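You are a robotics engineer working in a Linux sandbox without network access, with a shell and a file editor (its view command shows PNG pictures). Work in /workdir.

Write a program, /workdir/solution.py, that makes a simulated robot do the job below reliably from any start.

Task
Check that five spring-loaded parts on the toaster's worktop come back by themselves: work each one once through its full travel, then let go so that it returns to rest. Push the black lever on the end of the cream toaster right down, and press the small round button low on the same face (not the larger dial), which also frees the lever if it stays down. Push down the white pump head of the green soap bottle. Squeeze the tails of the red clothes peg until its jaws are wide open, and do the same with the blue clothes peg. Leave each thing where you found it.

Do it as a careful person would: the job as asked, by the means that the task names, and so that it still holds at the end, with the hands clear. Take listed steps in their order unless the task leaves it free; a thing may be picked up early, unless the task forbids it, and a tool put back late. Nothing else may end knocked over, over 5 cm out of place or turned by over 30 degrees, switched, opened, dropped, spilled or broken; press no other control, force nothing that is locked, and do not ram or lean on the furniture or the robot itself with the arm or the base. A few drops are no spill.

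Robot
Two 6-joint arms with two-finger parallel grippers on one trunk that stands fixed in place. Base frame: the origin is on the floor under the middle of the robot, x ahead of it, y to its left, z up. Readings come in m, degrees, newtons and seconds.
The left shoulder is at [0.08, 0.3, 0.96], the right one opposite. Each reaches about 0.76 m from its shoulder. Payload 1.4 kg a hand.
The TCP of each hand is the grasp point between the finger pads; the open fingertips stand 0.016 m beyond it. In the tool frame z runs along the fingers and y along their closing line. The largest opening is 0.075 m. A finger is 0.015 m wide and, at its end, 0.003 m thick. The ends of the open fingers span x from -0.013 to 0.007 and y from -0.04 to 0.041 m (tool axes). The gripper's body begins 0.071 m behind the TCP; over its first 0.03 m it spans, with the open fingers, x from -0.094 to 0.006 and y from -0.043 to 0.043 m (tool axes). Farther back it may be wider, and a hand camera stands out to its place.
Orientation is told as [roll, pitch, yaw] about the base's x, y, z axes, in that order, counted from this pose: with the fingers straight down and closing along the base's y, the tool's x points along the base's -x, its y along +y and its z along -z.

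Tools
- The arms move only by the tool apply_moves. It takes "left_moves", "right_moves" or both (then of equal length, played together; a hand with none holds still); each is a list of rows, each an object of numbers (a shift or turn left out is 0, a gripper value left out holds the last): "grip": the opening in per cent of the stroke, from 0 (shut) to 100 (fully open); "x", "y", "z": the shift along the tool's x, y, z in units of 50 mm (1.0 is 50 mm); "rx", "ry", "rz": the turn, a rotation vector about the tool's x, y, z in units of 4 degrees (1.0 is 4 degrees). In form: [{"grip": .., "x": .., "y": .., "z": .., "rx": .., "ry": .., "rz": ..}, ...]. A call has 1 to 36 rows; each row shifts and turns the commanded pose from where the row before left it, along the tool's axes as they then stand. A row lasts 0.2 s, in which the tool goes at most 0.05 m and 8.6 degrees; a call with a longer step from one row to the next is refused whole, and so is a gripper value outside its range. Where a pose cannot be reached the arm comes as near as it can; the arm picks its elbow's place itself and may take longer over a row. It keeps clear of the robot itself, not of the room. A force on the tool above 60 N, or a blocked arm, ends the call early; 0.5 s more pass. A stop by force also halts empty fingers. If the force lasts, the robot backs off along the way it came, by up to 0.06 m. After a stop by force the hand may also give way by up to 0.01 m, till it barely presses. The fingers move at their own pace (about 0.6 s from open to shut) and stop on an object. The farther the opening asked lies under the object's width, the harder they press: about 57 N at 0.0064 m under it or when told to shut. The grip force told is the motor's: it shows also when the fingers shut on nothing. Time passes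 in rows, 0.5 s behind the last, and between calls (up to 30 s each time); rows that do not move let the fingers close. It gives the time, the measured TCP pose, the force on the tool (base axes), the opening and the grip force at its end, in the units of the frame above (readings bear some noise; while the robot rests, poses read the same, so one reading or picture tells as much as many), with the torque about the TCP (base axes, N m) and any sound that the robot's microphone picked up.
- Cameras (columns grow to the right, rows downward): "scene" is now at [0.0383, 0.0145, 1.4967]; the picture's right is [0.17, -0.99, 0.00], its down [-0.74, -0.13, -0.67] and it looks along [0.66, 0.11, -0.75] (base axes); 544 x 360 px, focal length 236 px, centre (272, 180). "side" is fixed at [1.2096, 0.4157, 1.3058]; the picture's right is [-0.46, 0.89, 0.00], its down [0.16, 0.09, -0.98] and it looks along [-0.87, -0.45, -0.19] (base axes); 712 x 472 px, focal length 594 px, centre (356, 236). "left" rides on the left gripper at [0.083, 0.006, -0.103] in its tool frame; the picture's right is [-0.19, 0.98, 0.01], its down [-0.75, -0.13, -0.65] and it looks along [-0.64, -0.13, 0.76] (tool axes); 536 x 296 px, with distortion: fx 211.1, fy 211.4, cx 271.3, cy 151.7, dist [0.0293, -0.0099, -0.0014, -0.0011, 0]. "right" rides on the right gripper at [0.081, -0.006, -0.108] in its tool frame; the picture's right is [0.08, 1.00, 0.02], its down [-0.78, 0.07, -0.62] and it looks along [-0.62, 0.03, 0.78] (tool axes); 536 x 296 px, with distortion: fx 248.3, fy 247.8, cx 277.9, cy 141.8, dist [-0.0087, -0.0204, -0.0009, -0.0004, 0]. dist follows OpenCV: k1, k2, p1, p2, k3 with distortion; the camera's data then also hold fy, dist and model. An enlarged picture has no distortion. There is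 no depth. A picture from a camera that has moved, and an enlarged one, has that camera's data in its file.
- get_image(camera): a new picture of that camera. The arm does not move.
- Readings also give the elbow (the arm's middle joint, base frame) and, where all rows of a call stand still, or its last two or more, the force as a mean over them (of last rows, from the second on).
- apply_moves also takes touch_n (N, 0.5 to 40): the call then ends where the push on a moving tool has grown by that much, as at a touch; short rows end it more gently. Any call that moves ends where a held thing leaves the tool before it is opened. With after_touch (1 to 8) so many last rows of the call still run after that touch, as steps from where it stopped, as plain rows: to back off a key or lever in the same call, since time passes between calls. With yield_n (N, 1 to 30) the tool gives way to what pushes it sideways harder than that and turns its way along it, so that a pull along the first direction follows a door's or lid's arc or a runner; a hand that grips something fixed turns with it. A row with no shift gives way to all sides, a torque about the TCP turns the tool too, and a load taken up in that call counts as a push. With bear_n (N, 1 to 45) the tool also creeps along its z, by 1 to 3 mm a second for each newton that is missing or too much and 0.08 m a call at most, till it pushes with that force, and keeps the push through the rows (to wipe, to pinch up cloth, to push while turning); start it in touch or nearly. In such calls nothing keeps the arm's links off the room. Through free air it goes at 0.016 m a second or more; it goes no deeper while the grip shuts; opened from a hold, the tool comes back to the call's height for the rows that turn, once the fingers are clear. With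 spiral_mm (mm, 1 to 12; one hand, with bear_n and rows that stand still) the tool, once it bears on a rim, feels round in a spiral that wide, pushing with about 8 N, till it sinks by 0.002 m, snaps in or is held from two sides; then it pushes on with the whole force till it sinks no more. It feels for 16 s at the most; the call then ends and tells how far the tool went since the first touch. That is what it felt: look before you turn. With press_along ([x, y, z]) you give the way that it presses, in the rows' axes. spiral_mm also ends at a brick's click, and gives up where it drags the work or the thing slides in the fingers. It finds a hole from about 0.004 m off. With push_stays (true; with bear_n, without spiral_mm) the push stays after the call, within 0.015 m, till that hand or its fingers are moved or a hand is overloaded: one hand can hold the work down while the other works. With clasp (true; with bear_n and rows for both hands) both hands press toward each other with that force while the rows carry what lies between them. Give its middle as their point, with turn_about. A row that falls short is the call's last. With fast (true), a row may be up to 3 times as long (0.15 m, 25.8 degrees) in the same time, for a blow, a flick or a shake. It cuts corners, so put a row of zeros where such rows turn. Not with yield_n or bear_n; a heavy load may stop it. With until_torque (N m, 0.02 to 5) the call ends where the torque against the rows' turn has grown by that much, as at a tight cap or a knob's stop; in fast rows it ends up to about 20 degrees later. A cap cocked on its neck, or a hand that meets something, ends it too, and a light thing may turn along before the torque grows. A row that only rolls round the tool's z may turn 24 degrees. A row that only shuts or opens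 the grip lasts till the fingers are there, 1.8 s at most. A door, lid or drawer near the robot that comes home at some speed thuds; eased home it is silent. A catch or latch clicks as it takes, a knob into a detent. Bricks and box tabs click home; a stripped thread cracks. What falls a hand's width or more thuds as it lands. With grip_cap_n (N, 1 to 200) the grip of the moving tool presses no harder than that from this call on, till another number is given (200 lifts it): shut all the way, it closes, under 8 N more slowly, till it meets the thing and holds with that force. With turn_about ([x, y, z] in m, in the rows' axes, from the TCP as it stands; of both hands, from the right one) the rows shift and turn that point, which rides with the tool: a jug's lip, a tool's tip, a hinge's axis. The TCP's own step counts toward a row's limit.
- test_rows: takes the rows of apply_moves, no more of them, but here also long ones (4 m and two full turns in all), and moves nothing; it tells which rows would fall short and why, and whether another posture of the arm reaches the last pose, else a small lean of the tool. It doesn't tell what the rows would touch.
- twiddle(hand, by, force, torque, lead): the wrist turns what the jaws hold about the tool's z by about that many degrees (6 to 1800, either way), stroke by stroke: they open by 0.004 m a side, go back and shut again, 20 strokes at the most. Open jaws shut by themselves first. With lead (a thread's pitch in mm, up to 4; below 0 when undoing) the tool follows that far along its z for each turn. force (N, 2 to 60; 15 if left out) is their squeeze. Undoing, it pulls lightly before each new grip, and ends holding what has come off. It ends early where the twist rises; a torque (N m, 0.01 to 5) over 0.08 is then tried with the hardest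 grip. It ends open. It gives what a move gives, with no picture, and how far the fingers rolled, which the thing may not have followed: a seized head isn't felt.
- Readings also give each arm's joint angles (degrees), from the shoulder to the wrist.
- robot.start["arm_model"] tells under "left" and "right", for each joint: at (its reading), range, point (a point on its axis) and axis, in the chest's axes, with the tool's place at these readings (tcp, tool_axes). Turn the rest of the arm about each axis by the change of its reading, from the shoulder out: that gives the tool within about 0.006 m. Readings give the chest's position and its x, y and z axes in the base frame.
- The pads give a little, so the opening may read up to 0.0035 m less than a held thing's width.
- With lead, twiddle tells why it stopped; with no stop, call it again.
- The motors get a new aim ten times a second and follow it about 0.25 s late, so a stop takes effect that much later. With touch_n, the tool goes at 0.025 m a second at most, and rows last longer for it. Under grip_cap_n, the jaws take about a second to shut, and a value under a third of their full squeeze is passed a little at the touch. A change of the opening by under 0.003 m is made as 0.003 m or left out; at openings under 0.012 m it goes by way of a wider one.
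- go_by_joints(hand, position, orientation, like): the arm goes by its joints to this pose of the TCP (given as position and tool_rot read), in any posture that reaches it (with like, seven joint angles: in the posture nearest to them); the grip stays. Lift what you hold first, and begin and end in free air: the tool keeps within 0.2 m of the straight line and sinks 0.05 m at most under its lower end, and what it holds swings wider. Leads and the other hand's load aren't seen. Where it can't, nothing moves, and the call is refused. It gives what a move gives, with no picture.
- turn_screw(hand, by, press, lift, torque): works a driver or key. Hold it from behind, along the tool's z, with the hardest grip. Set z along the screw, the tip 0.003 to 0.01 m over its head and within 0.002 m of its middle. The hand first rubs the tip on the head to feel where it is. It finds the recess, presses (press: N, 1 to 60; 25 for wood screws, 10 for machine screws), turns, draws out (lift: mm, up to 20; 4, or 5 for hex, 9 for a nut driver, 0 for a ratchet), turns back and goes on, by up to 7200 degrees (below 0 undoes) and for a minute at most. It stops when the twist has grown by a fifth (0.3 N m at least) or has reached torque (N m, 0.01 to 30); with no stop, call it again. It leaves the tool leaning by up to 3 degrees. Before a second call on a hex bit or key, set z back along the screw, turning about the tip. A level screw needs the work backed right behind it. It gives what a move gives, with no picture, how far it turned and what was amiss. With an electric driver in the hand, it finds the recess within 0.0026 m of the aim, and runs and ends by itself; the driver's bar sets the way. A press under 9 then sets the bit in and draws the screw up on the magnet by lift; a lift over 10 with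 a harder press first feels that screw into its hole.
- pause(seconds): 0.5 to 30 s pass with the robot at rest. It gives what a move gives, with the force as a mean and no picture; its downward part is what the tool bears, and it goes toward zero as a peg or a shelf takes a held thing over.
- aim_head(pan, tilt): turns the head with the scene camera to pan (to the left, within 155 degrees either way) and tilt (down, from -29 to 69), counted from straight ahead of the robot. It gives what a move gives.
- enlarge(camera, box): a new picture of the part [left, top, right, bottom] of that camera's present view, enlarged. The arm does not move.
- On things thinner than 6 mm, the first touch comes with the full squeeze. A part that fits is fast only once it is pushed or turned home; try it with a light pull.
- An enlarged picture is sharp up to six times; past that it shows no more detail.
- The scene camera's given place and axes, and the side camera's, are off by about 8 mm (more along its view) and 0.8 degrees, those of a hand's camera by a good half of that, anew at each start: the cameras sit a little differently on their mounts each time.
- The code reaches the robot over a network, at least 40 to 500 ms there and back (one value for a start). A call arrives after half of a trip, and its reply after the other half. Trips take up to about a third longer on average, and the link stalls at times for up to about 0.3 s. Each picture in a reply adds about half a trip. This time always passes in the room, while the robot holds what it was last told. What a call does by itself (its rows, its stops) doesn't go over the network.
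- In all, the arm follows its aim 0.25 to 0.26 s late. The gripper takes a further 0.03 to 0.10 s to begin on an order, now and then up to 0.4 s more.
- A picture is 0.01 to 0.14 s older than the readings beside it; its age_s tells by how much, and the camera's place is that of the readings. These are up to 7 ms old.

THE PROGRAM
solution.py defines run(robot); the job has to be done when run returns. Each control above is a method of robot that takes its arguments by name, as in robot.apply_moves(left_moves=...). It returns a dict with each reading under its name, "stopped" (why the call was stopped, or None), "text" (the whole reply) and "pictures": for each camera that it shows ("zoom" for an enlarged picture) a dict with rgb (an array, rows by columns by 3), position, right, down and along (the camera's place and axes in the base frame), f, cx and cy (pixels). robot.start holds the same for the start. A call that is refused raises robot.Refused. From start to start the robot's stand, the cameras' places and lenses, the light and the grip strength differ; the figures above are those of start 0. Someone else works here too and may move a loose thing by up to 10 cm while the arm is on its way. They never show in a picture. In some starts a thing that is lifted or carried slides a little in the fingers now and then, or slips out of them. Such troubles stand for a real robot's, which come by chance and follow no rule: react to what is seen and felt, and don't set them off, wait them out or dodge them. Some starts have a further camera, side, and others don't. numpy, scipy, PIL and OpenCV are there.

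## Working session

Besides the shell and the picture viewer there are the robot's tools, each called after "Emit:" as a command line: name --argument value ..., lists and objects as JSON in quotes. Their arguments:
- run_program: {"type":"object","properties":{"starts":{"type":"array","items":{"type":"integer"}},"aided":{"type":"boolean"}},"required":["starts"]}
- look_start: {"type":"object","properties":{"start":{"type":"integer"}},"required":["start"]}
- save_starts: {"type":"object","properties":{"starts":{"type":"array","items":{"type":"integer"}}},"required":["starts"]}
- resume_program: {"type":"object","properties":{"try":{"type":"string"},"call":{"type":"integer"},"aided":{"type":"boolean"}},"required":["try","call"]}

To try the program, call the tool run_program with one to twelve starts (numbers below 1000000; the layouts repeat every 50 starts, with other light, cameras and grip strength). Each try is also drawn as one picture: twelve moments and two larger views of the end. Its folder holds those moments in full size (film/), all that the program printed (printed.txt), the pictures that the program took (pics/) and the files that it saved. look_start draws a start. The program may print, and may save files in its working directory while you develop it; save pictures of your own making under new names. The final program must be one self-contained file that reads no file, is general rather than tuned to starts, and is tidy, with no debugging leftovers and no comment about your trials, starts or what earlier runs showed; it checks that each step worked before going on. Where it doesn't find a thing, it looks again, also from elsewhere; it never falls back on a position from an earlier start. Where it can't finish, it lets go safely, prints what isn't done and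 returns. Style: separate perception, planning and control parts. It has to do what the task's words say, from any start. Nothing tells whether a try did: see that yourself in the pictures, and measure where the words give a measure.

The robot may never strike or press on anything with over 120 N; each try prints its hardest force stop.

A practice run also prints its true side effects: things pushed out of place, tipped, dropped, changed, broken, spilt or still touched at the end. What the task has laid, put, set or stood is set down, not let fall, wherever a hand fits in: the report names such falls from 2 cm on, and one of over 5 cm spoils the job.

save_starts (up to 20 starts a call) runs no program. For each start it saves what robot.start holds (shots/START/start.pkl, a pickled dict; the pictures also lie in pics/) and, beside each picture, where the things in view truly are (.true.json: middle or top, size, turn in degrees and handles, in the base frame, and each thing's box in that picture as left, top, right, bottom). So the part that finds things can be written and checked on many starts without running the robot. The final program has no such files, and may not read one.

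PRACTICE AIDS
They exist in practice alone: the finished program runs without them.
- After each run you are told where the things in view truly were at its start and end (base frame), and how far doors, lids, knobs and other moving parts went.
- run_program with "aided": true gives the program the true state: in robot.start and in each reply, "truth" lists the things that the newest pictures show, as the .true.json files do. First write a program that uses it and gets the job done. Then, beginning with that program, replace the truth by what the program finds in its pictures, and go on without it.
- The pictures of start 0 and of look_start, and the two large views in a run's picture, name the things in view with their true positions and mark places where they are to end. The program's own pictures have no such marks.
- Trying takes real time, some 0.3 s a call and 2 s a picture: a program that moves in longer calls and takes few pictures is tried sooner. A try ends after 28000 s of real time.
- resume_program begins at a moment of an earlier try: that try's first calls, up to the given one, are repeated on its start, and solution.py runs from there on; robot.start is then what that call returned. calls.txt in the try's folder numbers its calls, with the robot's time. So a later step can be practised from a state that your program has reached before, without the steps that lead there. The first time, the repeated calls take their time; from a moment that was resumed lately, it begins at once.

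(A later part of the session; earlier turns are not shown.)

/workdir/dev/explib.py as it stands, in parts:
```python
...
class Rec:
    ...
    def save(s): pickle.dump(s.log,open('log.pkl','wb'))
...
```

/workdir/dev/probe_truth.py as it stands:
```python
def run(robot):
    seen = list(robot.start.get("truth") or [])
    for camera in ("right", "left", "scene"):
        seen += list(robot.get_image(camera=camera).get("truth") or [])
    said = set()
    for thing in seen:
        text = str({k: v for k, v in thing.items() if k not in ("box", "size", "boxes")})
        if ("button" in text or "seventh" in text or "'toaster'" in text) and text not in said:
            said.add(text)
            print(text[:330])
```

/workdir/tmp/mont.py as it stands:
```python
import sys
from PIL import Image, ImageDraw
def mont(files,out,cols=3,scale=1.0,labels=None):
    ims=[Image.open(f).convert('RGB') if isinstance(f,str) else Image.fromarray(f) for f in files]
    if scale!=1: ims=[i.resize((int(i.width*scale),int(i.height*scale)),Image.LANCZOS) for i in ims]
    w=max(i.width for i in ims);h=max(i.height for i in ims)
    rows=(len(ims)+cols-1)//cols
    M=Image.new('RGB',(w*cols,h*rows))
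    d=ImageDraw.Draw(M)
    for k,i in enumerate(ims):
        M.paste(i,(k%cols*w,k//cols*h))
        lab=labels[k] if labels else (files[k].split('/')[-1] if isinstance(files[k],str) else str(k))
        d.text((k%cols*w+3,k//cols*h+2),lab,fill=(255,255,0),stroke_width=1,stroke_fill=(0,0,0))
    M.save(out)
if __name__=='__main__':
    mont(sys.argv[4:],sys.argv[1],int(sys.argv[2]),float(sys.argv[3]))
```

```bash
cd /workdir && sed -n '/^class Peg/,/^class [A-Z]/p' src/a_shapes.py; ls runs/092_start676613/pics | wc -l; ls runs/092_start676613/pics | tr '\n' ' ' | cut -c1-3000; cut -c1-110 runs/092_start676613/calls.txt | sed -n '125,200p'
```

```text
class Peg(Thing):
    """Origin under the pivot; x points to the tails."""

    STROKE = 16 * DEG
    JAWS, TAIL_WIDTH, THICKNESS = -0.026, 0.0175, 0.0095
    SQUEEZED_WIDTH = (0.004, 0.009)
    HALF = np.array([(x, y, z) for z in (0, THICKNESS) for x, y in [
        (-0.0335, 0), (-0.0335, 0.0038), (0, 0.0065), (0.038, 0.0087), (0.038, 0.0063), (-0.001, 0)]])
    BLOB_MIDDLES = (np.array([0.003, 0, 0.005]),)
    BLOB_AREA = (2e-4, 20e-4)
    YAWS = np.arange(0, 360, 10) * DEG
    SPREAD = (0.02, 0.02, 0, 4 * DEG, 0.03, 0)

    def __init__(self, name, colour):
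        super().__init__(name, colour)
        self.tails = 0.0275     # the x from which on the fingers are to cover it for a squeeze
        self.as_found = None    # its state as the head camera last saw it untouched

    def layers(self, travel):
        half = self.HALF @ rotation(UP, travel / 2)
        return [[half, half * (1, -1, 1)]]

    def turn_back(self):
        return (self.as_found[YAW] - self.state[YAW] + np.pi) % (2 * np.pi) - np.pi

    def is_astray(self):
        return self.as_found is not None and (
            abs(self.turn_back()) > 24 * DEG or np.hypot(*(self.state - self.as_found)[:2]) > 0.04)

    def variants(self, guess):
        return [np.append(guess[PLACE], (guess[YAW] + flip, size, guess[TRAVEL]))
                for flip in (0, np.pi) for size in (0.95, 1.05)]


# The gripper in its tool frame; y of a finger counts from its pad.
FINGER_END = np.vstack([grid((-0.006, 0.0055), (0.0002, 0.0028), [0.0148]),
                        grid((-0.028, 0.0058), (0.0004, 0.0072), [-0.0112])])
FINGER_ROOT = np.vstack([FINGER_END[4:], grid((-0.094, 0.006), (0, 0.028), [-0.058, -0.07])])
GRIPPER_BODY = grid((-0.094, 0.006), (-0.045, 0.045), (-0.087, -0.066))
PAD_EDGE = np.vstack([np.linspace(a, b, 20) for a, b in itertools.pairwise(
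    [(0.007, 0, -0.01), (0.007, 0, 0.016), (-0.006, 0, 0.016), (-0.022, 0, -0.003)])])
FINGER_BACK = np.array([(x, np.interp(z, (-0.058, -0.0112, 0.0148), (0.028, 0.0072, 0.0028)), z)
                        for z in np.linspace(-0.05, 0.0148, 28)
                        for x in np.linspace(0.85 * z - 0.0185, 0.0055, 12)])
PAD_MIDDLE = np.array([-0.002, 0, 0.009])
FULL_GAP = 0.075

# Balls (x, y, z, radius) that cover a finger, its end first, and the rest of the gripper.
FINGER_BALLS = np.array([(0.003, 0.001, 0.012, 0.004), (-0.006, 0.001, 0.011, 0.004),
                         (0, 0.004, -0.02, 0.007), (-0.025, 0.004, -0.017, 0.006),
                         (-0.003, 0.011, -0.042, 0.01), (-0.045, 0.008, -0.038, 0.009),
                         (-0.002, 0.02, -0.063, 0.009), (-0.045, 0.02, -0.06, 0.009),
                         (-0.07, 0.015, -0.055, 0.009), (-0.087, 0.018, -0.063, 0.009)])
BODY_BALLS = np.vstack([grid((-0.004, -0.044, -0.084), (-0.033, 0, 0.033), [-0.077], [0.012]),
                        grid([-0.044], [0], (-0.11, -0.14, -0.175), [0.034]),
                        [(-0.08, 0, -0.1, 0.02)]])


def both_fingers(points, gap):
    outer = points + (0, gap / 2, 0)
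    return [outer, outer * (1, -1, 1)]


250
000_left.json 000_left.png 000_right.json 000_right.png 000_scene.json 000_scene.png 000_side.json 000_side.png 005_zoom.json 005_zoom.png 010_zoom.json 010_zoom.png 012_scene.json 012_scene.png 013_zoom.json 013_zoom.png 014_zoom.json 014_zoom.png 015_zoom.json 015_zoom.png 016_zoom.json 016_zoom.png 017_zoom.json 017_zoom.png 022_zoom.json 022_zoom.png 024_zoom.json 024_zoom.png 027_zoom.json 027_zoom.png 038_zoom.json 038_zoom.png 044_zoom.json 044_zoom.png 048_zoom.json 048_zoom.png 051_zoom.json 051_zoom.png 053_zoom.json 053_zoom.png 061_zoom.json 061_zoom.png 062_zoom.json 062_zoom.png 063_zoom.json 063_zoom.png 064_zoom.json 064_zoom.png 065_zoom.json 065_zoom.png 069_zoom.json 069_zoom.png 072_zoom.json 072_zoom.png 074_zoom.json 074_zoom.png 095_zoom.json 095_zoom.png 096_zoom.json 096_zoom.png 097_zoom.json 097_zoom.png 098_zoom.json 098_zoom.png 099_zoom.json 099_zoom.png 100_zoom.json 100_zoom.png 101_zoom.json 101_zoom.png 102_zoom.json 102_zoom.png 106_zoom.json 106_zoom.png 109_zoom.json 109_zoom.png 111_zoom.json 111_zoom.png 115_zoom.json 115_zoom.png 117_zoom.json 117_zoom.png 119_zoom.json 119_zoom.png 120_zoom.json 120_zoom.png 122_zoom.json 122_zoom.png 127_zoom.json 127_zoom.png 129_zoom.json 129_zoom.png 142_zoom.json 142_zoom.png 143_zoom.json 143_zoom.png 144_zoom.json 144_zoom.png 145_zoom.json 145_zoom.png 146_zoom.json 146_zoom.png 147_zoom.json 147_zoom.png 148_zoom.json 148_zoom.png 149_zoom.json 149_zoom.png 153_zoom.json 153_zoom.png 155_zoom.json 155_zoom.png 157_zoom.json 157_zoom.png 174_zoom.json 174_zoom.png 175_zoom.json 175_zoom.png 176_zoom.json 176_zoom.png 177_zoom.json 177_zoom.png 178_zoom.json 178_zoom.png 179_zoom.json 179_zoom.png 180_zoom.json 180_zoom.png 181_zoom.json 181_zoom.png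 185_zoom.json 185_zoom.png 187_zoom.json 187_zoom.png 190_zoom.json 190_zoom.png 206_zoom.json 206_zoom.png 207_zoom.json 207_zoom.png 208_zoom.json 208_zoom.png 209_zoom.json 209_zoom.png 210_zoom.json 210_zoom.png 211_zoom.json 211_zoom.png 212_zoom.json 212_zoom.png 213_zoom.json 213_zoom.png 217_zoom.json 217_zoom.png 219_zoom.json 219_zoom.png 221_zoom.json 221_zoom.png 236_zoom.json 236_zoom.png 237_zoom.json 237_zoom.png 238_zoom.json 238_zoom.png 239_zoom.json 239_zoom.png 240_zoom.json 240_zoom.png 241_zoom.json 241_zoom.png 242_zoom.json 242_zoom.png 245_zoom.json 245_zoom.png 248_zoom.json 248_zoom.png 250_zoom.json 250_zoom.png 266_zoom.json 266_zoom.png 267_zoom.json 267_zoom.png 268_zoom.json 268_zoom.png 269_zoom.json 269_zoom.png 270_zoom.json 270_zoom.png 271_zoom.json 271_zoom.png 272_zoom.json 272_zoom.png 276_zoom.json 276_zoom.png 278_zoom.json 278_zoom.png 280_zoom.json 280_zoom.png 298_zoom.json 298_zoom.png 299_zoom.json 299_zoom.png 300_zoom.json 300_zoom.png 301_zoom.json 301_zoom.png 302_zoom.json 302_zoom.png 306_zoom.json 306_zoom.png 308_zoom.json 308_zoom.png 310_zoom.json 310_zoom.png 326_zoom.json 326_zoom.png 327_zoom.json 327_zoom.png 328_zoom.json 328_zoom.png 329_zoom.json 329_zoom.p
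125 177.4 s enlarge
126 181.0 s apply_moves
127 186.1 s apply_moves
128 186.1 s enlarge
129 189.4 s apply_moves
130 189.4 s enlarge
131 190.8 s apply_moves
132 190.9 s enlarge
133 192.4 s apply_moves
134 193.5 s apply_moves
135 194.7 s apply_moves
136 196.1 s apply_moves
137 197.1 s apply_moves
138 198.8 s apply_moves
139 200.4 s apply_moves
140 201.7 s apply_moves
141 203.8 s apply_moves
142 205.2 s apply_moves
143 206.5 s apply_moves
144 208.5 s apply_moves
145 213.2 s apply_moves
146 214.0 s go_by_joints
147 214.1 s enlarge
148 214.4 s enlarge
149 214.7 s enlarge
150 215.1 s enlarge
151 216.0 s enlarge
152 216.3 s enlarge
153 216.7 s enlarge
154 217.7 s enlarge
155 221.4 s apply_moves
156 224.3 s apply_moves
157 224.3 s enlarge
158 228.0 s apply_moves
159 228.1 s enlarge
160 229.7 s apply_moves
161 229.7 s enlarge
162 231.2 s apply_moves
163 232.2 s apply_moves
164 233.4 s apply_moves
165 234.6 s apply_moves
166 235.7 s apply_moves
167 236.9 s apply_moves
168 238.5 s apply_moves
169 239.8 s apply_moves
170 242.3 s apply_moves
171 243.6 s apply_moves
172 245.2 s apply_moves
173 247.4 s apply_moves
174 249.9 s apply_moves
175 250.7 s go_by_joints
176 250.7 s enlarge
177 251.5 s enlarge
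178 251.8 s enlarge
179 252.2 s enlarge
180 253.2 s enlarge
181 253.4 s enlarge
182 253.8 s enlarge
183 254.8 s enlarge
184 260.1 s apply_moves
185 265.0 s apply_moves
186 265.0 s enlarge
187 267.8 s apply_moves
188 267.9 s enlarge
189 269.3 s apply_moves
190 269.3 s enlarge
191 271.1 s apply_moves
192 272.1 s apply_moves
193 273.2 s apply_moves
194 275.3 s apply_moves
195 276.7 s apply_moves
196 278.1 s apply_moves
197 282.6 s apply_moves
198 283.9 s apply_moves
199 285.1 s apply_moves
200 287.0 s apply_moves
```

```bash
cd /workdir && cat dev/build.sh; ls dev; cat dev/harness*.py 2>/dev/null | head -150; cat > /tmp/m.py <<'E'
import sys,glob
from PIL import Image, ImageDraw
d='runs/092_start676613/pics/'
ids=[int(x) for x in sys.argv[2:]]
cols=int(sys.argv[1])
W,H=1280//cols,int(1280//cols*0.66)
im=Image.new('RGB',(W*cols,H*((len(ids)+cols-1)//cols)))
for k,i in enumerate(ids):
    p=Image.open(glob.glob(d+'%03d_*.png'%i)[0]); p.thumbnail((W,H))
    ImageDraw.Draw(p).text((3,3),str(i),fill=(255,0,255))
    im.paste(p,(k%cols*W,k//cols*H))
im.save('tmp/a.png')
E
ls runs/092_start676613/pics/*.png | sed 's/.*\///;s/_.*//' | tr '\n' ' '; python3 /tmp/m.py 5 16 148 153 155 157 180 212 217 219 221 236 237 245 248 250 266 267 276 278 280
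```

```text
#!/bin/sh
# build.sh final | build.sh [step words to keep]
cd /workdir; cat src/*.py > solution.py
[ "$1" = final ] || { echo "ONLY='$*'.split()" >> solution.py; cat dev/harness.py >> solution.py; }
python3 -c "import solution"
aims.py
btn.py
btn2.py
btn3.py
build.sh
but.py
cases.py
collect.py
common.py
conv.py
drift.py
drop.py
drv.py
e1.py
e2.py
e3.py
e4.py
ed.py
evs.sh
explib.py
final_starts.txt
fingers.py
fingers2.py
first.py
fittest.py
forces.py
gap.py
handtest.py
harness.py
headtest.py
hold1.py
hold2.py
hold3.py
hold4.py
hold5.py
hold6.py
hold7.py
hold8.py
kin.py
lagfit.py
lastpoke.py
layouts.py
lev2.py
mc.py
mcfar.py
mounttest.py
moved.py
ov.py
peg.sh
pegfit.py
plancmp.py
plantest.py
play.py
probe_truth.py
pump2.py
pump3.py
pump4.py
pump5.py
pump6.py
pump7.py
pump8.py
pumplog.py
reachmax.py
realcost.py
refine2.py
reft.py
reft2.py
release.py
replay.py
res.py
seq.py
slip.py
slip2.py
sum.sh
surveytest.py
travtest.py
x1.py
x10.py
x2.py
x3.py
x4.py
x5.py
x6.py
x7.py
x8.py
x9.py
xlib.py

# ==== development harness
import pickle, traceback, time as _time
np.set_printoptions(precision=4,suppress=True,linewidth=200)
EV=[]
def ev(*a): EV.append(f'{len(REC.log)-1:3d} '+' '.join(str(x) for x in a))
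class Rec:
    def __init__(s,robot):
        s.r=robot; s.start=robot.start; s.Refused=robot.Refused; s.log=[('start',{},robot.start)]; s.truth={}; s.last=robot.start; s.note(robot.start)
    def note(s,r):
        for t in r.get('truth',[]):
            k=t['name']
            if k=='clothes peg':
                J=[j for j in r['truth'] if 'peg jaw' in j['name']] or [j for j in s.truth.values() if 'peg jaw' in j['name']]
                J=[j for j in J if np.linalg.norm(np.array(j['pivot'])-t['centre'])<.02]
                k=J[0]['name']+'b' if J else 'x'
            s.truth[k]=t
    def __getattr__(s,n):
        def f(**k):
            r=getattr(s.r,n)(**k); s.log.append((n,k,r)); s.note(r)
            if 'left_position' in r: s.last=r
            if r.get('heard') or r['stopped']: ev('HEARD/STOP',r.get('heard'),r['stopped'])
            return r
        return f
def true_states(L):
    N={t['name']:t for t in L}; S={}
    if 'toaster' in N:
        t=N['toaster']; y=(t['yaw']+90)*DEG
        S['toaster']=np.r_[np.array(t['centre'][:2])-0.135*np.array([np.cos(y),np.sin(y)]),t['foot_top_z'][0],y,1,N['toaster lever']['now'] if 'toaster lever' in N else 0]
    if 'washing-up liquid pump' in N:
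        t=N['washing-up liquid pump']; S['soap bottle']=np.r_[t['centre'][:2],t['foot_top_z'][0],(t['yaw']-90)*DEG,1,0]
    for nm,j in(('red peg','seventh clothes peg jaw'),('blue peg','ninth clothes peg jaw')):
        if j in N:
            c=[t for t in L if t['name']=='clothes peg' and np.linalg.norm(np.array(t['centre'])-N[j]['pivot'])<0.015]
            if c: S[nm]=np.r_[N[j]['pivot'],(c[0]['yaw']-90)*DEG,c[0]['size'][1]/0.072,N[j]['now']*DEG]
    return S
def vs(thing):
    t=true_states(list(REC.truth.values())).get(thing.name)
    if t is None or thing.state is None: return thing.state
    d=thing.state-t; d[3]=(d[3]+np.pi)%(2*np.pi)-np.pi
    return 'err',(d*[1e3,1e3,1e3,1/DEG,100,1e3]).round(1).tolist()
def nows():
    return [REC.truth.get(k,{}).get('now') for k in('toaster lever','toaster cancel button','washing-up liquid pump head','seventh clothes peg jaw','ninth clothes peg jaw')]
def moved(name):
    a=[x for x in (true_states(r.get('truth',[])).get(name) for c,k,r in REC.log) if x is not None]
    return a and ((a[-1]-a[0])[:4]*[1e3,1e3,1e3,1/DEG]).round().astype(int).tolist()
FITS={}; DRIVES=[]
_fit=fit_outline
def fit_outline(tone,draw,guess,spread,reach,slack,hidden=None):
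    r=_fit(tone,draw,guess,spread,reach,slack,hidden)
    FITS.setdefault(CUR[0],[]).append((r[1],draw(r[0]),None if hidden is None else np.packbits(hidden),guess,r[0])); return r
def wrap(cls,name,after):
    f=getattr(cls,name)
    def g(s,*a,**k):
        r=None
        try:
            r=f(s,*a,**k); return r
        finally: after(s,r,*a,**k)
    setattr(cls,name,g)
CUR=[0]
wrap(View,'__init__',lambda s,r,p:setattr(s,'idx',len(REC.log)-1))
wrap(View,'tone',lambda s,r,c:CUR.__setitem__(0,s.idx))
def mets(): return [round(float(f[0]),2) for f in FITS.get(len(REC.log)-1,[])][-6:]
def rel(arm): return arm.approach and ((arm.tip()-arm.approach.place())@rotation(UP,arm.approach.thing.state[YAW])*1e3).round(1).tolist()
wrap(Eyes,'_confirm',lambda s,r,t,g:ev('head',t.name,mets(),vs(t)))
wrap(Eyes,'is_at_rest',lambda s,r,t:ev('rest',t.name,r,mets()))
wrap(Eyes,'check_mount',lambda s,r,a:ev('mount',a.side,mets(),a.model.mount[0]))
_lk=Eyes.look; LOOKS=[]
def look(s,a,rough=False,travel=None):
    t=a.approach.thing
    i=len(REC.log); LOOKS.append((i,a.side,t.name,a.motors.copy(),a.offsets.copy(),a.gap,a.model.mount,t.state.copy(),true_states(list(REC.truth.values())).get(t.name),dict(rough=rough,travel=travel),a.approach.tool_point,a.approach.contact.spot))
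    try: return _lk(s,a,rough,travel)
    finally: ev('look',t.name,[round(float(f[0]),2) for f in FITS.get(i,[])],vs(t),'off',(a.offsets/DEG).round(1).tolist(),'rel',rel(a),'trav',round(t.state[5],4))
Eyes.look=look
wrap(Arm,'go',lambda s,r,p,*x,**k:ev('go',s.side,'miss',((s.tip()-p)*1e3).round(1).tolist(),'rel',rel(s)))
wrap(Arm,'bear',lambda s,r,p,f=0,*x,**k:ev('bear',round(float(f),1),'rel',rel(s),'F',REC.last[s.side+'_ft_force'],nows(),moved(s.approach.thing.name)))
wrap(Arm,'grip',lambda s,r,*x,**k:ev('grip',s.side,s.gap,REC.last[s.side+'_finger_force'],'rel',rel(s),nows(),s.approach and moved(s.approach.thing.name)))
_play=play
def play(moves):
    try: _play(moves)
    finally:
        for s,rows in moves.items():
            if len(rows)==12 and s.approach and getattr(s,'strk',0): ev('bear stroke',s.side,round(float(s.force),1),'rel',rel(s),'F',REC.last[s.side+'_ft_force'],nows(),moved(s.approach.thing.name))
            s.strk=0
for _n in('up_stroke','down_stroke'): wrap(Arm,_n,lambda s,r,*a:setattr(s,'strk',1))
for _n in('lean_home','press_button','squeeze'): wrap(Job,_n,lambda s,r,t,_n=_n,**k:ev('DID',_n,getattr(t,'name',''),[(a.side[0],round(float(a.force),1),a.gap,rel(a)) for a in s.arms if a.approach],nows()))
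wrap(Arm,'slide',lambda s,r,p,R:ev('grip slide rel',rel(s),'tipover',round(np.arcsin(R[2,1])/DEG),'askew',round(np.arcsin(R[:,1]@s.approach.thing.forward())/DEG),nows(),moved(s.approach.thing.name)))
_ba=best_approach
def best_approach(w,m,seed,c,*a,**k):
    r=_ba(w,m,seed,c,*a,**k)
    if r[1] is not None:
        R=r[1].axes; z=R[:,2]; h=np.arctan2(z[1],z[0]); l=np.arccos(np.clip(-z[2],-1,1)); ro=rotation_vector(hand_axes(h,l).T@R)[2]
        ev('plan',c.thing.name,round(r[0],1),np.round(np.array([h,l,ro])/DEG).astype(int).tolist(),'tipover',round(np.arcsin(R[2,1])/DEG),'askew',round(np.arcsin(R[:,1]@c.thing.forward())/DEG))
    return r
_at=Job.attempt
Job.attempt=lambda s,name,*a: _at(s,name,*a) if not ONLY or any(k in name for k in ONLY) else True
_ji=Job.__init__
def _init(s,robot):
    global JOB
    JOB=s; _ji(s,robot)
Job.__init__=_init
_run=run; _print=print
def print(*a): ev('PRINT',*a)
def run(robot):
    global REC
    REC=Rec(robot)
    try: _run(REC)
    except Exception: ev(traceback.format_exc())
    finally:
        S0={}; S1=true_states(list(REC.truth.values()))
        for c,k,r in REC.log[::-1]: S0.update(true_states(r.get('truth',[])))
        ev('END t',REC.last['time_s'],'cpu',round(_time.process_time()),'moved',[(k[:4],int(1e3*np.linalg.norm((S1[k]-S0[k])[:3])),int(round((S1[k]-S0[k])[3]/DEG))) for k in S0])
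        pickle.dump(REC.log,open('log.pkl','wb')); pickle.dump((FITS,DRIVES,LOOKS),open('fits.pkl','wb')); open('events.txt','w').write('\n'.join(EV)+'\n')
000 000 000 000 005 010 012 013 014 015 016 017 022 024 027 038 044 048 051 053 061 062 063 064 065 069 072 074 095 096 097 098 099 100 101 102 106 109 111 115 117 119 120 122 127 129 142 143 144 145 146 147 148 149 153 155 157 174 175 176 177 178 179 180 181 185 187 190 206 207 208 209 210 211 212 213 217 219 221 236 237 238 239 240 241 242 245 248 250 266 267 268 269 270 271 272 276 278 280 298 299 300 301 302 306 308 310 326 327 328 329 330 331 332 336 338 340 342 356 357 358 359 360 361 362 
```

View /workdir/tmp/a.png

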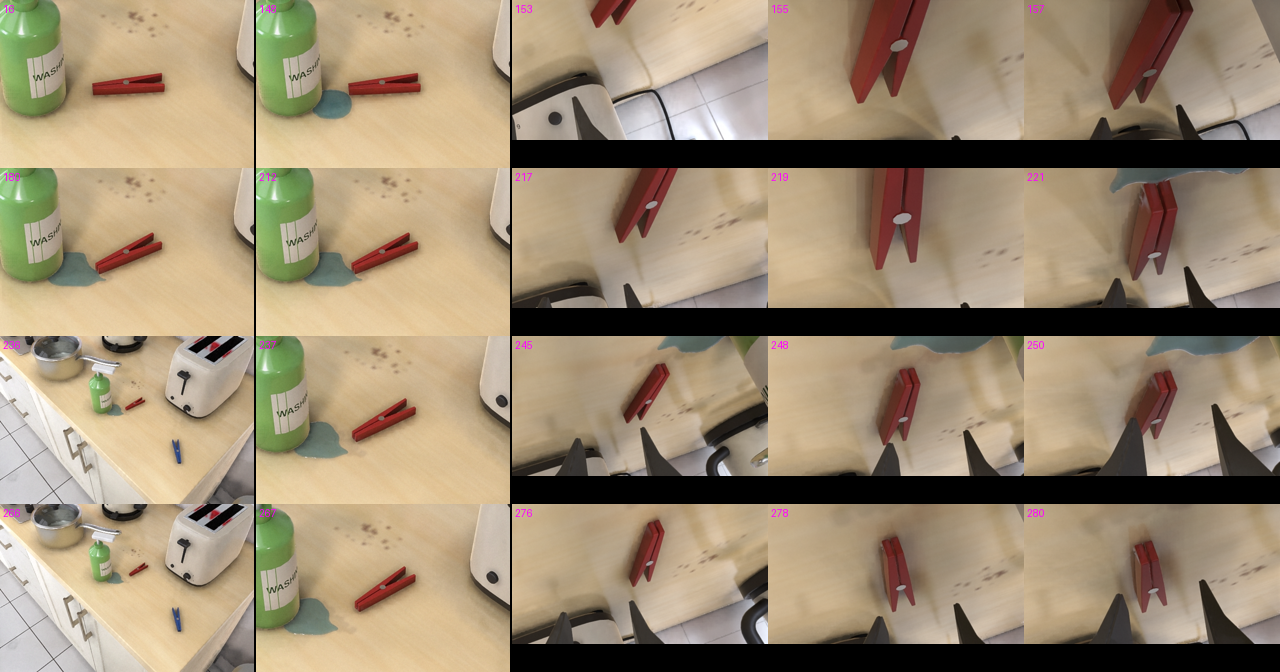

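```bash
cd /workdir && sh dev/build.sh && md5sum solution.py
```

```text
0d21e6784c967b49fe599dfdf9df1b31  solution.py
```

Emit:
run_program --starts '[676613]' --aided true

```text
start 676613: the program ran to its end; ended at 257 s after 186 calls; force stops 0; side effects: none; picture: runs/093_start676613/film.png
truly, at the start (base frame, m): toaster lever middle [0.639, -0.238, 1.036], slid to -0.0 (shut 0.0, open 0.076); washing-up liquid pump head middle [0.579, 0.068, 1.074], slid to -0.0 (shut 0.0, open 0.016); seventh clothes peg jaw middle [0.587, -0.01, 0.915], turned to -0.0 degrees (shut 0.0, open 16.0); ninth clothes peg jaw middle [0.412, -0.142, 0.915], turned to -0.0 degrees (shut 0.0, open 16.0); clothes peg middle [0.412, -0.133, 0.915], turned 91.0 degrees; toaster browning dial middle [0.542, -0.179, 0.948], turned to 100.0 degrees (shut 0.0, open 250.0); washing-up liquid pump middle [0.584, 0.085, 0.978], turned -18.0 degrees; clothes peg middle [0.596, -0.01, 0.915], turned 7.0 degrees; toaster middle [0.66, -0.26, 1.005], turned -137.0 degrees; saucepan middle [0.759, 0.18, 0.959], turned -115.0 degrees; saucepan lid middle [0.795, 0.255, 1.025], turned -115.0 degrees
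truly, at the end (base frame, m): toaster lever middle [0.639, -0.238, 1.036], slid to -0.0 (shut 0.0, open 0.076); toaster cancel button middle [0.588, -0.14, 0.948], slid to -0.0 (shut 0.0, open 0.002); washing-up liquid pump head middle [0.578, 0.068, 1.074], slid to -0.0 (shut 0.0, open 0.016); seventh clothes peg jaw middle [0.584, -0.016, 0.915], turned to -0.0 degrees (shut 0.0, open 16.0); ninth clothes peg jaw middle [0.41, -0.143, 0.915], turned to -0.0 degrees (shut 0.0, open 16.0); clothes peg middle [0.411, -0.134, 0.915], turned 92.0 degrees; toaster browning dial middle [0.542, -0.179, 0.948], turned to 100.0 degrees (shut 0.0, open 250.0); toaster middle [0.66, -0.26, 1.005], turned -137.0 degrees; washing-up liquid pump middle [0.584, 0.085, 0.978], turned -18.0 degrees; hood isolator switch middle [0.681, -0.486, 1.206], turned to 0.0 degrees (shut 0.0, open 50.0); fridge isolator switch middle [0.71, -0.458, 1.206], turned to 0.0 degrees (shut 0.0, open 50.0); oven isolator switch middle [0.739, -0.431, 1.206], turned to 0.0 degrees (shut 0.0, open 50.0); clothes peg middle [0.592, -0.012, 0.915], turned 30.0 degrees
truly, parts that move: toaster lever slides from 0 (shut) to 76 (open) mm: -0 at the start, -0 to 76 on the way, -0 at the end; washing-up liquid pump head slides from 0 (shut) to 16 (open) mm: -0 at the start, -0 to 16 on the way, -0 at the end; seventh clothes peg jaw turns from 0 (shut) to 16 (open) degrees: -0 at the start, -0 to 16 on the way, -0 at the end; ninth clothes peg jaw turns from 0 (shut) to 16 (open) degrees: -0 at the start, -0 to 16 on the way, -0 at the end; toaster browning dial turns from 0 (shut) to 250 (open) degrees: 100 at the start, 100 to 100 on the way, 100 at the end; hood isolator switch turns from 0 (shut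) to 50 (open) degrees: 0 at the start, 0 to 0 on the way, 0 at the end; fridge isolator switch turns from 0 (shut) to 50 (open) degrees: 0 at the start, 0 to 0 on the way, 0 at the end; oven isolator switch turns from 0 (shut) to 50 (open) degrees: 0 at the start, 0 to 0 on the way, 0 at the end
```

```bash
cd /workdir && cp solution_final_v13.py solution.py && grep -n "red peg\|grip\|bear\|slide" runs/093_start676613/events.txt | sed -n '/plan red peg/,$p' | cut -c1-220 | head -50
```

```text
119:125 plan red peg 27.7 [-45, 45, 17] tipover 12 askew -24
120:125 plan red peg 41.4 [35, 31, -42] tipover -20 askew -23
121:126 grip left 0.0371 0.1 rel None [-0.0, -0.0, -0.0, -0.0, -0.0] None
122:128 look red peg [1.0] ('err', [-2.3, 0.5, -5.8, 1.1, -0.8, 0.0]) off [0.3, 0.8, 0.5, 0.3, 0.3, -2.1] rel [20.8, -58.1, 41.2] trav 0.0
124:130 look red peg [0.97] ('err', [-1.1, 0.7, -5.3, 1.0, -0.8, 0.0]) off [0.3, 0.8, 0.6, 0.3, 0.7, -2.0] rel [-0.2, 0.1, 30.2] trav 0.0
126:132 look red peg [1.0] ('err', [-1.6, 0.9, -5.4, 1.0, -0.8, 0.0]) off [0.3, 0.8, 0.6, 0.3, 0.6, -1.9] rel [0.2, 0.4, 10.2] trav 0.0
127:133 bear 0.0 rel [-0.0, -1.6, 1.9] F [13.3, -9.0, 2.5] [-0.0, -0.0, -0.0, -0.0, -0.0] [0, 0, 0, 0]
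128:134 bear 0.0 rel [-0.7, -0.6, 2.0] F [11.2, -6.9, 3.0] [-0.0, -0.0, -0.0, -0.0, -0.0] [0, 0, 0, 0]
129:135 bear 0.0 rel [0.0, -1.5, 0.4] F [-3.4, 1.9, 0.2] [-0.0, -0.0, -0.0, -0.0, -0.0] [0, 0, 0, 0]
130:136 bear 0.0 rel [-0.9, -0.9, -0.6] F [-7.9, 4.8, 0.3] [-0.0, -0.0, -0.0, -0.0, -0.0] [0, 0, 0, 0]
131:137 bear 2.5 rel [-0.3, -2.3, -1.1] F [-4.7, 3.1, 2.5] [-0.0, -0.0, -0.0, -0.0, -0.0] [0, 0, 0, 0]
132:138 grip left 0.0269 0.1 rel [-1.3, -2.8, -1.5] [-0.0, -0.0, -0.0, -0.0, -0.0] [0, 0, 0, 0]
134:139 grip left 0.0088 55.4 rel [0.7, -1.4, -0.7] [-0.0, -0.0, -0.0, 16.0, -0.0] [-8, -3, 0, 13]
135:140 grip slide rel [2.6, 0.1, 1.8] tipover 12 askew -24 [-0.0, -0.0, -0.0, 16.0, -0.0] [-7, -4, 0, 14]
136:140 DID squeeze red peg [('l', 0.0, 0.0088, [2.6, 0.1, 1.8])] [-0.0, -0.0, -0.0, 16.0, -0.0]
137:141 grip left 0.0367 0.0 rel [2.3, 1.9, 3.6] [-0.0, -0.0, -0.0, -0.0, -0.0] [-4, -5, 0, 23]
140:147 head red peg [1.0, 1.0, 0.49, 0.5] ('err', [-3.8, -2.1, -8.3, 0.6, -1.1, 0.0])
141:148 rest red peg True [0.48, 0.44, 0.53, 0.5, 0.89, 0.92]
144:152 head red peg [1.0, 1.0, 0.48, 0.48] ('err', [-3.7, -2.1, -8.4, 0.6, -1.0, 0.0])
148:154 grip right 0.0371 0.0 rel None [-0.0, -0.0, -0.0, -0.0, -0.0] None
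154:161 bear 0.0 rel [0.1, -0.4, 8.3] F [3.7, 3.0, 1.0] [-0.0, -0.0, -0.0, -0.0, -0.0] [0, 0, 0, 0]
155:162 bear 0.0 rel [0.8, 0.2, 4.7] F [1.4, 0.3, 1.9] [-0.0, -0.0, -0.0, -0.0, -0.0] [0, 0, 0, 0]
156:163 bear 0.0 rel [0.1, -0.4, 1.6] F [2.2, 0.3, 4.2] [-0.0, -0.0, -0.0, -0.0, -0.0] [0, 0, 0, 0]
157:164 bear 0.0 rel [-0.0, -0.1, 1.6] F [1.4, 1.4, 5.5] [-0.0, -0.0, -0.0, -0.0, -0.0] [0, 0, 0, 0]
158:165 bear 2.5 rel [-0.4, -0.2, 1.8] F [-1.5, -0.5, 2.3] [-0.0, -0.0, -0.0, -0.0, -0.0] [0, 0, 0, 0]
159:166 grip right 0.0269 0.0 rel [-0.6, -1.1, 1.5] [-0.0, -0.0, -0.0, -0.0, -0.0] [0, 0, 0, 0]
161:167 grip right 0.0077 55.1 rel [-1.8, -1.6, 1.7] [-0.0, -0.0, -0.0, -0.0, 16.0] [-2, -1, 0, -10]
162:168 grip slide rel [-2.3, -1.8, 4.2] tipover -6 askew 0 [-0.0, -0.0, -0.0, -0.0, 16.0] [-2, -2, 2, -9]
164:169 grip right 0.0367 0.1 rel [-1.3, -1.7, 4.9] [-0.0, -0.0, -0.0, -0.0, -0.0] [-1, -1, 0, 1]
171:180 head red peg [1.0, 1.0, 0.48, 0.49] ('err', [-3.8, -2.1, -8.3, 0.6, -1.1, 0.0])
175:185 head red peg [1.0, 1.0, 0.48, 0.48] ('err', [-3.7, -2.1, -8.4, 0.6, -1.0, 0.0])
```

```bash
cd /workdir && cat dev/mc.py | head -80; cat dev/common.py | head -40; cat dev/release.py | head -40
```

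```text
import sys,pickle,numpy as np
sys.path.insert(0,'/workdir')
import solution as S
DEG=S.DEG
T=pickle.load(open('tmp/layouts.pkl','rb')); start=pickle.load(open('shots/0/start.pkl','rb'))
class R0: pass
def one(seed):
    g=np.random.default_rng(seed); r=R0(); r.start=start; J=S.Job(r); W=J.worktop
    t=T[g.choice(list(T))]['toaster'].copy(); W.toaster.state=t; W.height=t[2]
    box={'soap bottle':([-.231,.149,-150],[-.12,.262,-35]),'red peg':([-.225,.04,-60],[-.093,.135,60]),'blue peg':([-.22,-.12,-60],[-.093,.02,60])}
    while True:
        for th in W.things[1:]:
            x=g.uniform(*box[th.name]); th.state=np.r_[W.toaster.to_base([x[0],x[1],0]),t[3]+x[2]*DEG,1,0]
        if W.bottle.distance(W.pegs[0].corners()).min()>0.015 and W.pegs[1].distance(W.pegs[0].corners()).min()>0.02: break
    out={}
    for k in sys.argv[1]:
        W.toaster.state[5]=0.076*(k=='b')
        c={'l':lambda:S.leaning_contact(W.toaster,W.toaster.LEVER_TOP),'b':lambda:S.poking_contact(W.toaster),'p':lambda:S.leaning_contact(W.bottle,W.bottle.HEAD_TOP),'r':lambda:S.pinching_contact(W.pegs[0],.0275),'u':lambda:S.pinching_contact(W.pegs[1],.0275)}[k]()
        cost,ap,q,a=min([(*S.best_approach(W,a.model,a.rest,c,[]),a) for a in J.arms],key=lambda p:p[0])
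        info=[seed,round(cost,1),c.thing.state[[0,1,3]].round(3).tolist(),W.bottle.state[:2].round(3).tolist()]
        if np.isfinite(cost):
            qe,_=a.model.solve(ap.place(),ap.axes,ap.tool_point,q); R=ap.axes
            info+=[a.side[0],'tip',round(np.arcsin(R[2,1])/DEG),'askew',round(np.arcsin(R[:,1]@c.thing.forward())/DEG),'room',round(1e3*W.clearance(a.model,qe,c.gap,c.thing)),'seen',round(float(W.share_seen(a.model,qe[None],c)[0]),2)]
        out[k]=info
    return out
if __name__=='__main__':
    from multiprocessing import Pool
    A=Pool(2).map(one,eval(sys.argv[2]))
    for k in sys.argv[1]:
        v=sorted([a[k] for a in A],key=lambda x:-x[1]); print(k,'cost quantiles 50/80/90/95',[v[int(len(v)*q)][1] for q in(.5,.2,.1,.05)])
        for x in v[:int(sys.argv[3])]: print('  ',*x)
import sys,glob,pickle,json
sys.path.insert(0,'/workdir/tmp')
from mont import mont
exec(compile(''.join(open(f).read() for f in sorted(glob.glob('/workdir/src/*.py'))),'solution.py','exec'))
np.set_printoptions(precision=3,suppress=True,linewidth=200)
def getlog(n): return pickle.load(open(rundir(n)+'/log.pkl','rb'))
def overlay(view,shapes,hidden=None,img=None):
    im=np.ascontiguousarray((view.rgb if img is None else img).astype(np.uint8))
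    if not isinstance(shapes[0],list): shapes=[shapes]
    z=np.zeros(im.shape[:2],np.uint8)
    b,n,_,_=match_outline([z.astype(np.float32)]*len(shapes),shapes,z if hidden is None else hidden,3)
    for u,v in np.round(b@np.vstack(sum(shapes,[]))).astype(int): im[v,u]=(0,255,255)
    if hidden is not None: cv2.drawContours(im,cv2.findContours(hidden,cv2.RETR_LIST,cv2.CHAIN_APPROX_NONE)[0],-1,(255,0,255),1)
    return im
def raxes(r,s): return Rotation.from_euler('xyz',r[s+'_tool_rot'],degrees=True).as_matrix()@FINGERS_DOWN
def shot_truth(i):
    T={}
    for f in glob.glob(f'/workdir/shots/{i}/pics/*.true.json'):
        for t in json.load(open(f))['things']: T[(t['name'],tuple(t['centre']))]=t
    return list(T.values())
def true_states(L):
    N={t['name']:t for t in L}; S={}
    if 'toaster' in N:
        t=N['toaster']; y=(t['yaw']+90)*DEG
        S['toaster']=np.r_[np.array(t['centre'][:2])-0.135*np.array([np.cos(y),np.sin(y)]),t['foot_top_z'][0],y,1,N['toaster lever']['now'] if 'toaster lever' in N else 0]
    if 'washing-up liquid pump' in N:
        t=N['washing-up liquid pump']; S['soap bottle']=np.r_[t['centre'][:2],t['foot_top_z'][0],(t['yaw']-90)*DEG,1,0]
    for nm,j in(('red peg','seventh clothes peg jaw'),('blue peg','ninth clothes peg jaw')):
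        if j in N:
            c=[t for t in L if t['name']=='clothes peg' and np.linalg.norm(np.array(t['centre'])-N[j]['pivot'])<0.015]
            if c: S[nm]=np.r_[N[j]['pivot'],(c[0]['yaw']-90)*DEG,c[0]['size'][1]/0.072,N[j]['now']*DEG]
    return S
def sdiff(a,b):
    d=a-b; d[3]=(d[3]+np.pi)%(2*np.pi)-np.pi
    return (d*[1e3,1e3,1e3,1/DEG,100,1e3]).round(1)
SHOTS=sorted(int(p.split('/')[-1]) for p in glob.glob('/workdir/shots/*'))
_fit=fit_outline
CALLS=[]
def fit_outline(tone,draw,guess,spread,reach,slack,hidden=None):
    r=_fit(tone,draw,guess,spread,reach,slack,hidden); CALLS[:]=[(tone,draw,guess,spread,hidden,r)]; return r
import glob,re,sys,ast,numpy as np
rows=[]
for pat in sys.argv[1:]:
  for f in sorted(glob.glob(f'runs/{pat}_*/events.txt')):
    L=open(f).read().split('\n')
    for i,l in enumerate(L):
        m=re.search(r"grip slide rel (\[.*?\]) tipover (-?\d+) askew (-?\d+) \[.*?\] (\[.+\])",l)
        if not m: continue
        n=[x for x in L[i+1:i+4] if ' grip ' in x]; p=[x for x in L[i-3:i] if ' grip ' in x]
        if not n or not p: continue
        a=re.search(r"rel (\[.*?\]) \[.*?\] (\[.+\])",n[0]); g=p[-1].split()[3]
        b4=ast.literal_eval(re.search(r"rel (\[.*?\]) \[.*?\] (\[.+\])",p[-1])[2])
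        h,e=np.array(ast.literal_eval(m[4])),np.array(ast.literal_eval(a[2]))
        rows.append((abs(int(m[2])),f[5:-11],g,b4,h.tolist(),e.tolist(),(np.array(ast.literal_eval(a[1]))-ast.literal_eval(m[1])).round().astype(int).tolist()))
rows.sort(reverse=True)
for r in rows:
    if r[0]>=7 or max(map(abs,np.subtract(r[5],r[4])))>7: print(*r)
print(len(rows))
```

```bash
cd /workdir && sed -n 1,125p src/a_shapes.py; tail -3 runs/092_start676613/calls.txt; ls shots | wc -l; cat dev/ed.py; cp dev/probe_truth.py solution.py; sed -i 's/"seventh" in text/"peg" in text/' solution.py
```

```text
"""Works the toaster lever, its button, the soap pump and two clothes pegs once each.

The head camera finds each thing. The hand camera then fits the thing's shape, which also
tells how far the arm truly lies from its readings. The joints are soft, so a part is pressed
by aiming the joints past their place by just the angles that give the wanted force.

Parts: geometry, shapes, perception, planning, control, the job. Units: m, rad, N.
"""
import copy
import itertools
from dataclasses import dataclass

import cv2
import numpy as np
from scipy.linalg import block_diag
from scipy.spatial.distance import cdist
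from scipy.spatial.transform import Rotation

# ------------------------------------------------------------------------------ geometry

DEG = np.pi / 180
X_AXIS, Y_AXIS, UP = np.eye(3)
FINGERS_DOWN = np.diag([-1.0, 1.0, -1.0])


class Setback(Exception):
    """A step did not work out; it may be tried again after a new look."""


class PushLimit(Setback):
    """A pushing arm's aim can go no farther; the push stays as hard as it got."""


def unit(vectors):
    return vectors / np.linalg.norm(vectors, axis=-1, keepdims=True)


def rotation(axis, angles):
    """Rotation matrices about one axis, for one angle or an array of them."""
    cross = np.cross(np.eye(3), axis)
    angles = np.asarray(angles, float)[..., None, None]
    return np.eye(3) + np.sin(angles) * cross + (1 - np.cos(angles)) * (cross @ cross)


def rotation_vector(matrices):
    vectors = Rotation.from_matrix(matrices.reshape(-1, 3, 3)).as_rotvec()
    return vectors.reshape(matrices.shape[:-1])


def turned(matrices, vectors):
    return np.einsum("...ij,...j->...i", matrices, vectors)


def hand_axes(heading, lean, roll=0.0, tip_over=0.0):
    """Tool axes: fingers leaning from straight down toward a heading, tipped sideways, rolled."""
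    return (rotation(UP, heading) @ rotation(X_AXIS, tip_over) @ rotation(-Y_AXIS, lean)
            @ FINGERS_DOWN @ rotation(UP, roll))


def grid(*values):
    """All combinations of the values, one in a row; for three pairs, the corners of a box."""
    return np.array(list(itertools.product(*values)), float)


def rounded_box(xs, ys, zs, radius):
    corners = grid(*[(low + radius, high - radius) for low, high in (xs, ys, zs)])
    ball = np.array([unit(d) for d in grid(*[(-1, 0, 1)] * 3) if d.any()])
    return (corners[:, None] + radius * ball).reshape(-1, 3)


def lathed(profile, degrees=range(0, 360, 12)):
    """Points of a round solid about z, from (radius, height) pairs."""
    angles = np.array(degrees) * DEG
    return np.array([(r * np.cos(a), r * np.sin(a), z) for r, z in profile for a in angles])


def box_distance(points, corners):
    outside = np.maximum(corners.min(0) - points, points - corners.max(0))
    return np.linalg.norm(np.maximum(outside, 0), axis=-1) + np.minimum(outside.max(-1), 0)


# -------------------------------------------------------------------------------- shapes

PLACE, HEIGHT, YAW, SCALE, TRAVEL = slice(0, 3), 2, 3, 4, 5


class Thing:
    """A thing on the worktop. Its state is x, y, z, yaw, scale and its sprung part's travel."""

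    RESTS = (0.0,)
    SPREAD = (0.02, 0.02, 0.02, 6 * DEG, 0, 0)
    MOST_STROKES = 4
    CRISP_SHARE = 0.6

    def __init__(self, name, *colours):
        self.name, self.colours = name, colours
        self.state = None

    def to_base(self, points, state=None):
        state = self.state if state is None else state
        return state[PLACE] + state[SCALE] * np.asarray(points) @ rotation(UP, state[YAW]).T

    def to_local(self, points):
        return (points - self.state[PLACE]) @ rotation(UP, self.state[YAW]) / self.state[SCALE]

    def with_travel(self, travel):
        return np.append(self.state[:TRAVEL], travel)

    def forward(self):
        return rotation(UP, self.state[YAW])[:, 0]

    def variants(self, guess):
        """The states from which a fit has to begin so as not to miss the true one."""
        return [guess]

    def corners(self, state=None):
        """Points all round its coloured pieces, in the base frame."""
        state = self.state if state is None else state
        return self.to_base(np.vstack(sum(self.layers(state[TRAVEL]), [])), state)

    def marks(self, travel):
        """A few points from each of its coloured pieces, in the base frame."""
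        pieces = sum(self.layers(travel), [])
        return self.to_base(np.vstack([piece[::len(piece) // 8] for piece in pieces]))

319 473.3 s enlarge
320 473.7 s enlarge
321 474.6 s enlarge
61
def sub(f,a,b):
    f='/workdir/src/'+{'a':'a_shapes','b':'b_percept','c':'c_plan','d':'d_control','e':'e_job'}[f]+'.py' if len(f)==1 else f
    s=open(f).read(); assert s.count(a)==1,(f,s.count(a),a); open(f,'w').write(s.replace(a,b))
def between(f,a,b,new):
    f='/workdir/src/'+{'a':'a_shapes','b':'b_percept','c':'c_plan','d':'d_control','e':'e_job'}[f]+'.py' if len(f)==1 else f
    s=open(f).read(); i=s.index(a); j=s.index(b,i+1) if b else len(s); open(f,'w').write(s[:i]+new+s[j:])
```

Emit:
resume_program --try "092_start46871" --call 69 --aided true

```text
start 46871: the program ran to its end; ended at 101 s after 3 calls; force stops 0; side effects: toaster cancel is still touched; picture: runs/094_start46871/film.png
truly, at the start (base frame, m): toaster lever middle [0.654, -0.197, 1.027], slid to -0.0 (shut 0.0, open 0.076); washing-up liquid pump head middle [0.644, 0.136, 1.065], slid to -0.0 (shut 0.0, open 0.016); seventh clothes peg jaw middle [0.515, 0.057, 0.906], turned to -0.0 degrees (shut 0.0, open 16.0); ninth clothes peg jaw middle [0.496, -0.011, 0.906], turned to -0.0 degrees (shut 0.0, open 16.0); toaster browning dial middle [0.56, -0.133, 0.939], turned to 100.0 degrees (shut 0.0, open 250.0); clothes peg middle [0.52, 0.066, 0.906], turned 66.0 degrees; toaster middle [0.674, -0.22, 0.996], turned -139.0 degrees; clothes peg middle [0.5, -0.003, 0.906], turned 66.0 degrees; washing-up liquid pump middle [0.662, 0.133, 0.969], turned -100.0 degrees; baking cupboard right door middle [0.444, 0.081, 0.5], turned to 0.0 degrees (shut 0.0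, open 100.0); hood isolator switch middle [0.684, -0.447, 1.197], turned to 0.0 degrees (shut 0.0, open 50.0)
truly, at the end (base frame, m): toaster lever middle [0.654, -0.197, 1.027], slid to -0.0 (shut 0.0, open 0.076); toaster cancel button middle [0.609, -0.098, 0.939], slid to 0.002 (shut 0.0, open 0.002); washing-up liquid pump head middle [0.644, 0.136, 1.065], slid to -0.0 (shut 0.0, open 0.016); seventh clothes peg jaw middle [0.515, 0.057, 0.906], turned to -0.0 degrees (shut 0.0, open 16.0); ninth clothes peg jaw middle [0.496, -0.011, 0.906], turned to -0.0 degrees (shut 0.0, open 16.0); toaster browning dial middle [0.56, -0.133, 0.939], turned to 100.0 degrees (shut 0.0, open 250.0); clothes peg middle [0.5, -0.003, 0.906], turned 66.0 degrees; toaster middle [0.674, -0.22, 0.996], turned -139.0 degrees; clothes peg middle [0.52, 0.066, 0.906], turned 66.0 degrees; washing-up liquid pump middle [0.662, 0.133, 0.969], turned -100.0 degrees; toaster cord middle [0.866, -0.257, 0.935]; kettle switch middle [0.891, 0.083, 0.939], turned to 0.0 degrees (shut 0.0, open 14.0); toaster plug middle [0.927, -0.253, 1.071], turned -139.0 degrees; kettle middle [0.973, 0.026, 1.015], turned -139.0 degrees; oven isolator switch middle [0.745, -0.394, 1.197], turned to 0.0 degrees (shut 0.0, open 50.0); kettle base middle [0.996, 0.046, 0.913], turned -139.0 degrees
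truly, parts that move: toaster lever slides from 0 (shut) to 76 (open) mm: -0 at the start, -0 to 75.9 on the way, -0 at the end; washing-up liquid pump head slides from 0 (shut) to 16 (open) mm: -0 at the start, -0 to -0 on the way, -0 at the end; seventh clothes peg jaw turns from 0 (shut) to 16 (open) degrees: -0 at the start, -0 to -0 on the way, -0 at the end; ninth clothes peg jaw turns from 0 (shut) to 16 (open) degrees: -0 at the start, -0 to -0 on the way, -0 at the end; toaster browning dial turns from 0 (shut) to 250 (open) degrees: 100 at the start, 100 to 100 on the way, 100 at the end; baking cupboard right door turns from 0 (shut) to 100 (open) degrees: 0 at the start, 0 to 0 on the way, 0 at the end; hood isolator switch turns from 0 (shut) to 50 (open) degrees: 0 at the start, 0 to 0 on the way, 0 at the end; fridge isolator switch turns from 0 (shut) to 50 (open) degrees: 0 at the start, 0 to 0 on the way, 0 at the end
{'name': 'seventh clothes peg jaw', 'centre': [0.515, 0.057, 0.906], 'moves': 'turns', 'axis': [0.0, 0.0, 1.0], 'pivot': [0.516, 0.062, 0.901], 'now': -0.0, 'shut_open': [0.0, 16.0]}
{'name': 'ninth clothes peg jaw', 'centre': [0.496, -0.011, 0.906], 'moves': 'turns', 'axis': [0.0, 0.0, 1.0], 'pivot': [0.496, -0.006, 0.901], 'now': -0.0, 'shut_open': [0.0, 16.0]}
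{'name': 'clothes peg', 'centre': [0.5, -0.003, 0.906], 'yaw': 66.0, 'tilt': 0, 'foot_top_z': [0.901, 0.912]}
{'name': 'toaster', 'centre': [0.674, -0.22, 0.996], 'yaw': -139.0, 'tilt': 0, 'foot_top_z': [0.901, 1.091]}
{'name': 'clothes peg', 'centre': [0.52, 0.066, 0.906], 'yaw': 66.0, 'tilt': 0, 'foot_top_z': [0.901, 0.912]}
{'name': 'toaster cancel button', 'centre': [0.609, -0.098, 0.939], 'handles': [[0.608, -0.097, 0.939]], 'moves': 'slides', 'axis': [0.65, -0.76, 0.0], 'now': 0.002, 'shut_open': [0.0, 0.002]}
```

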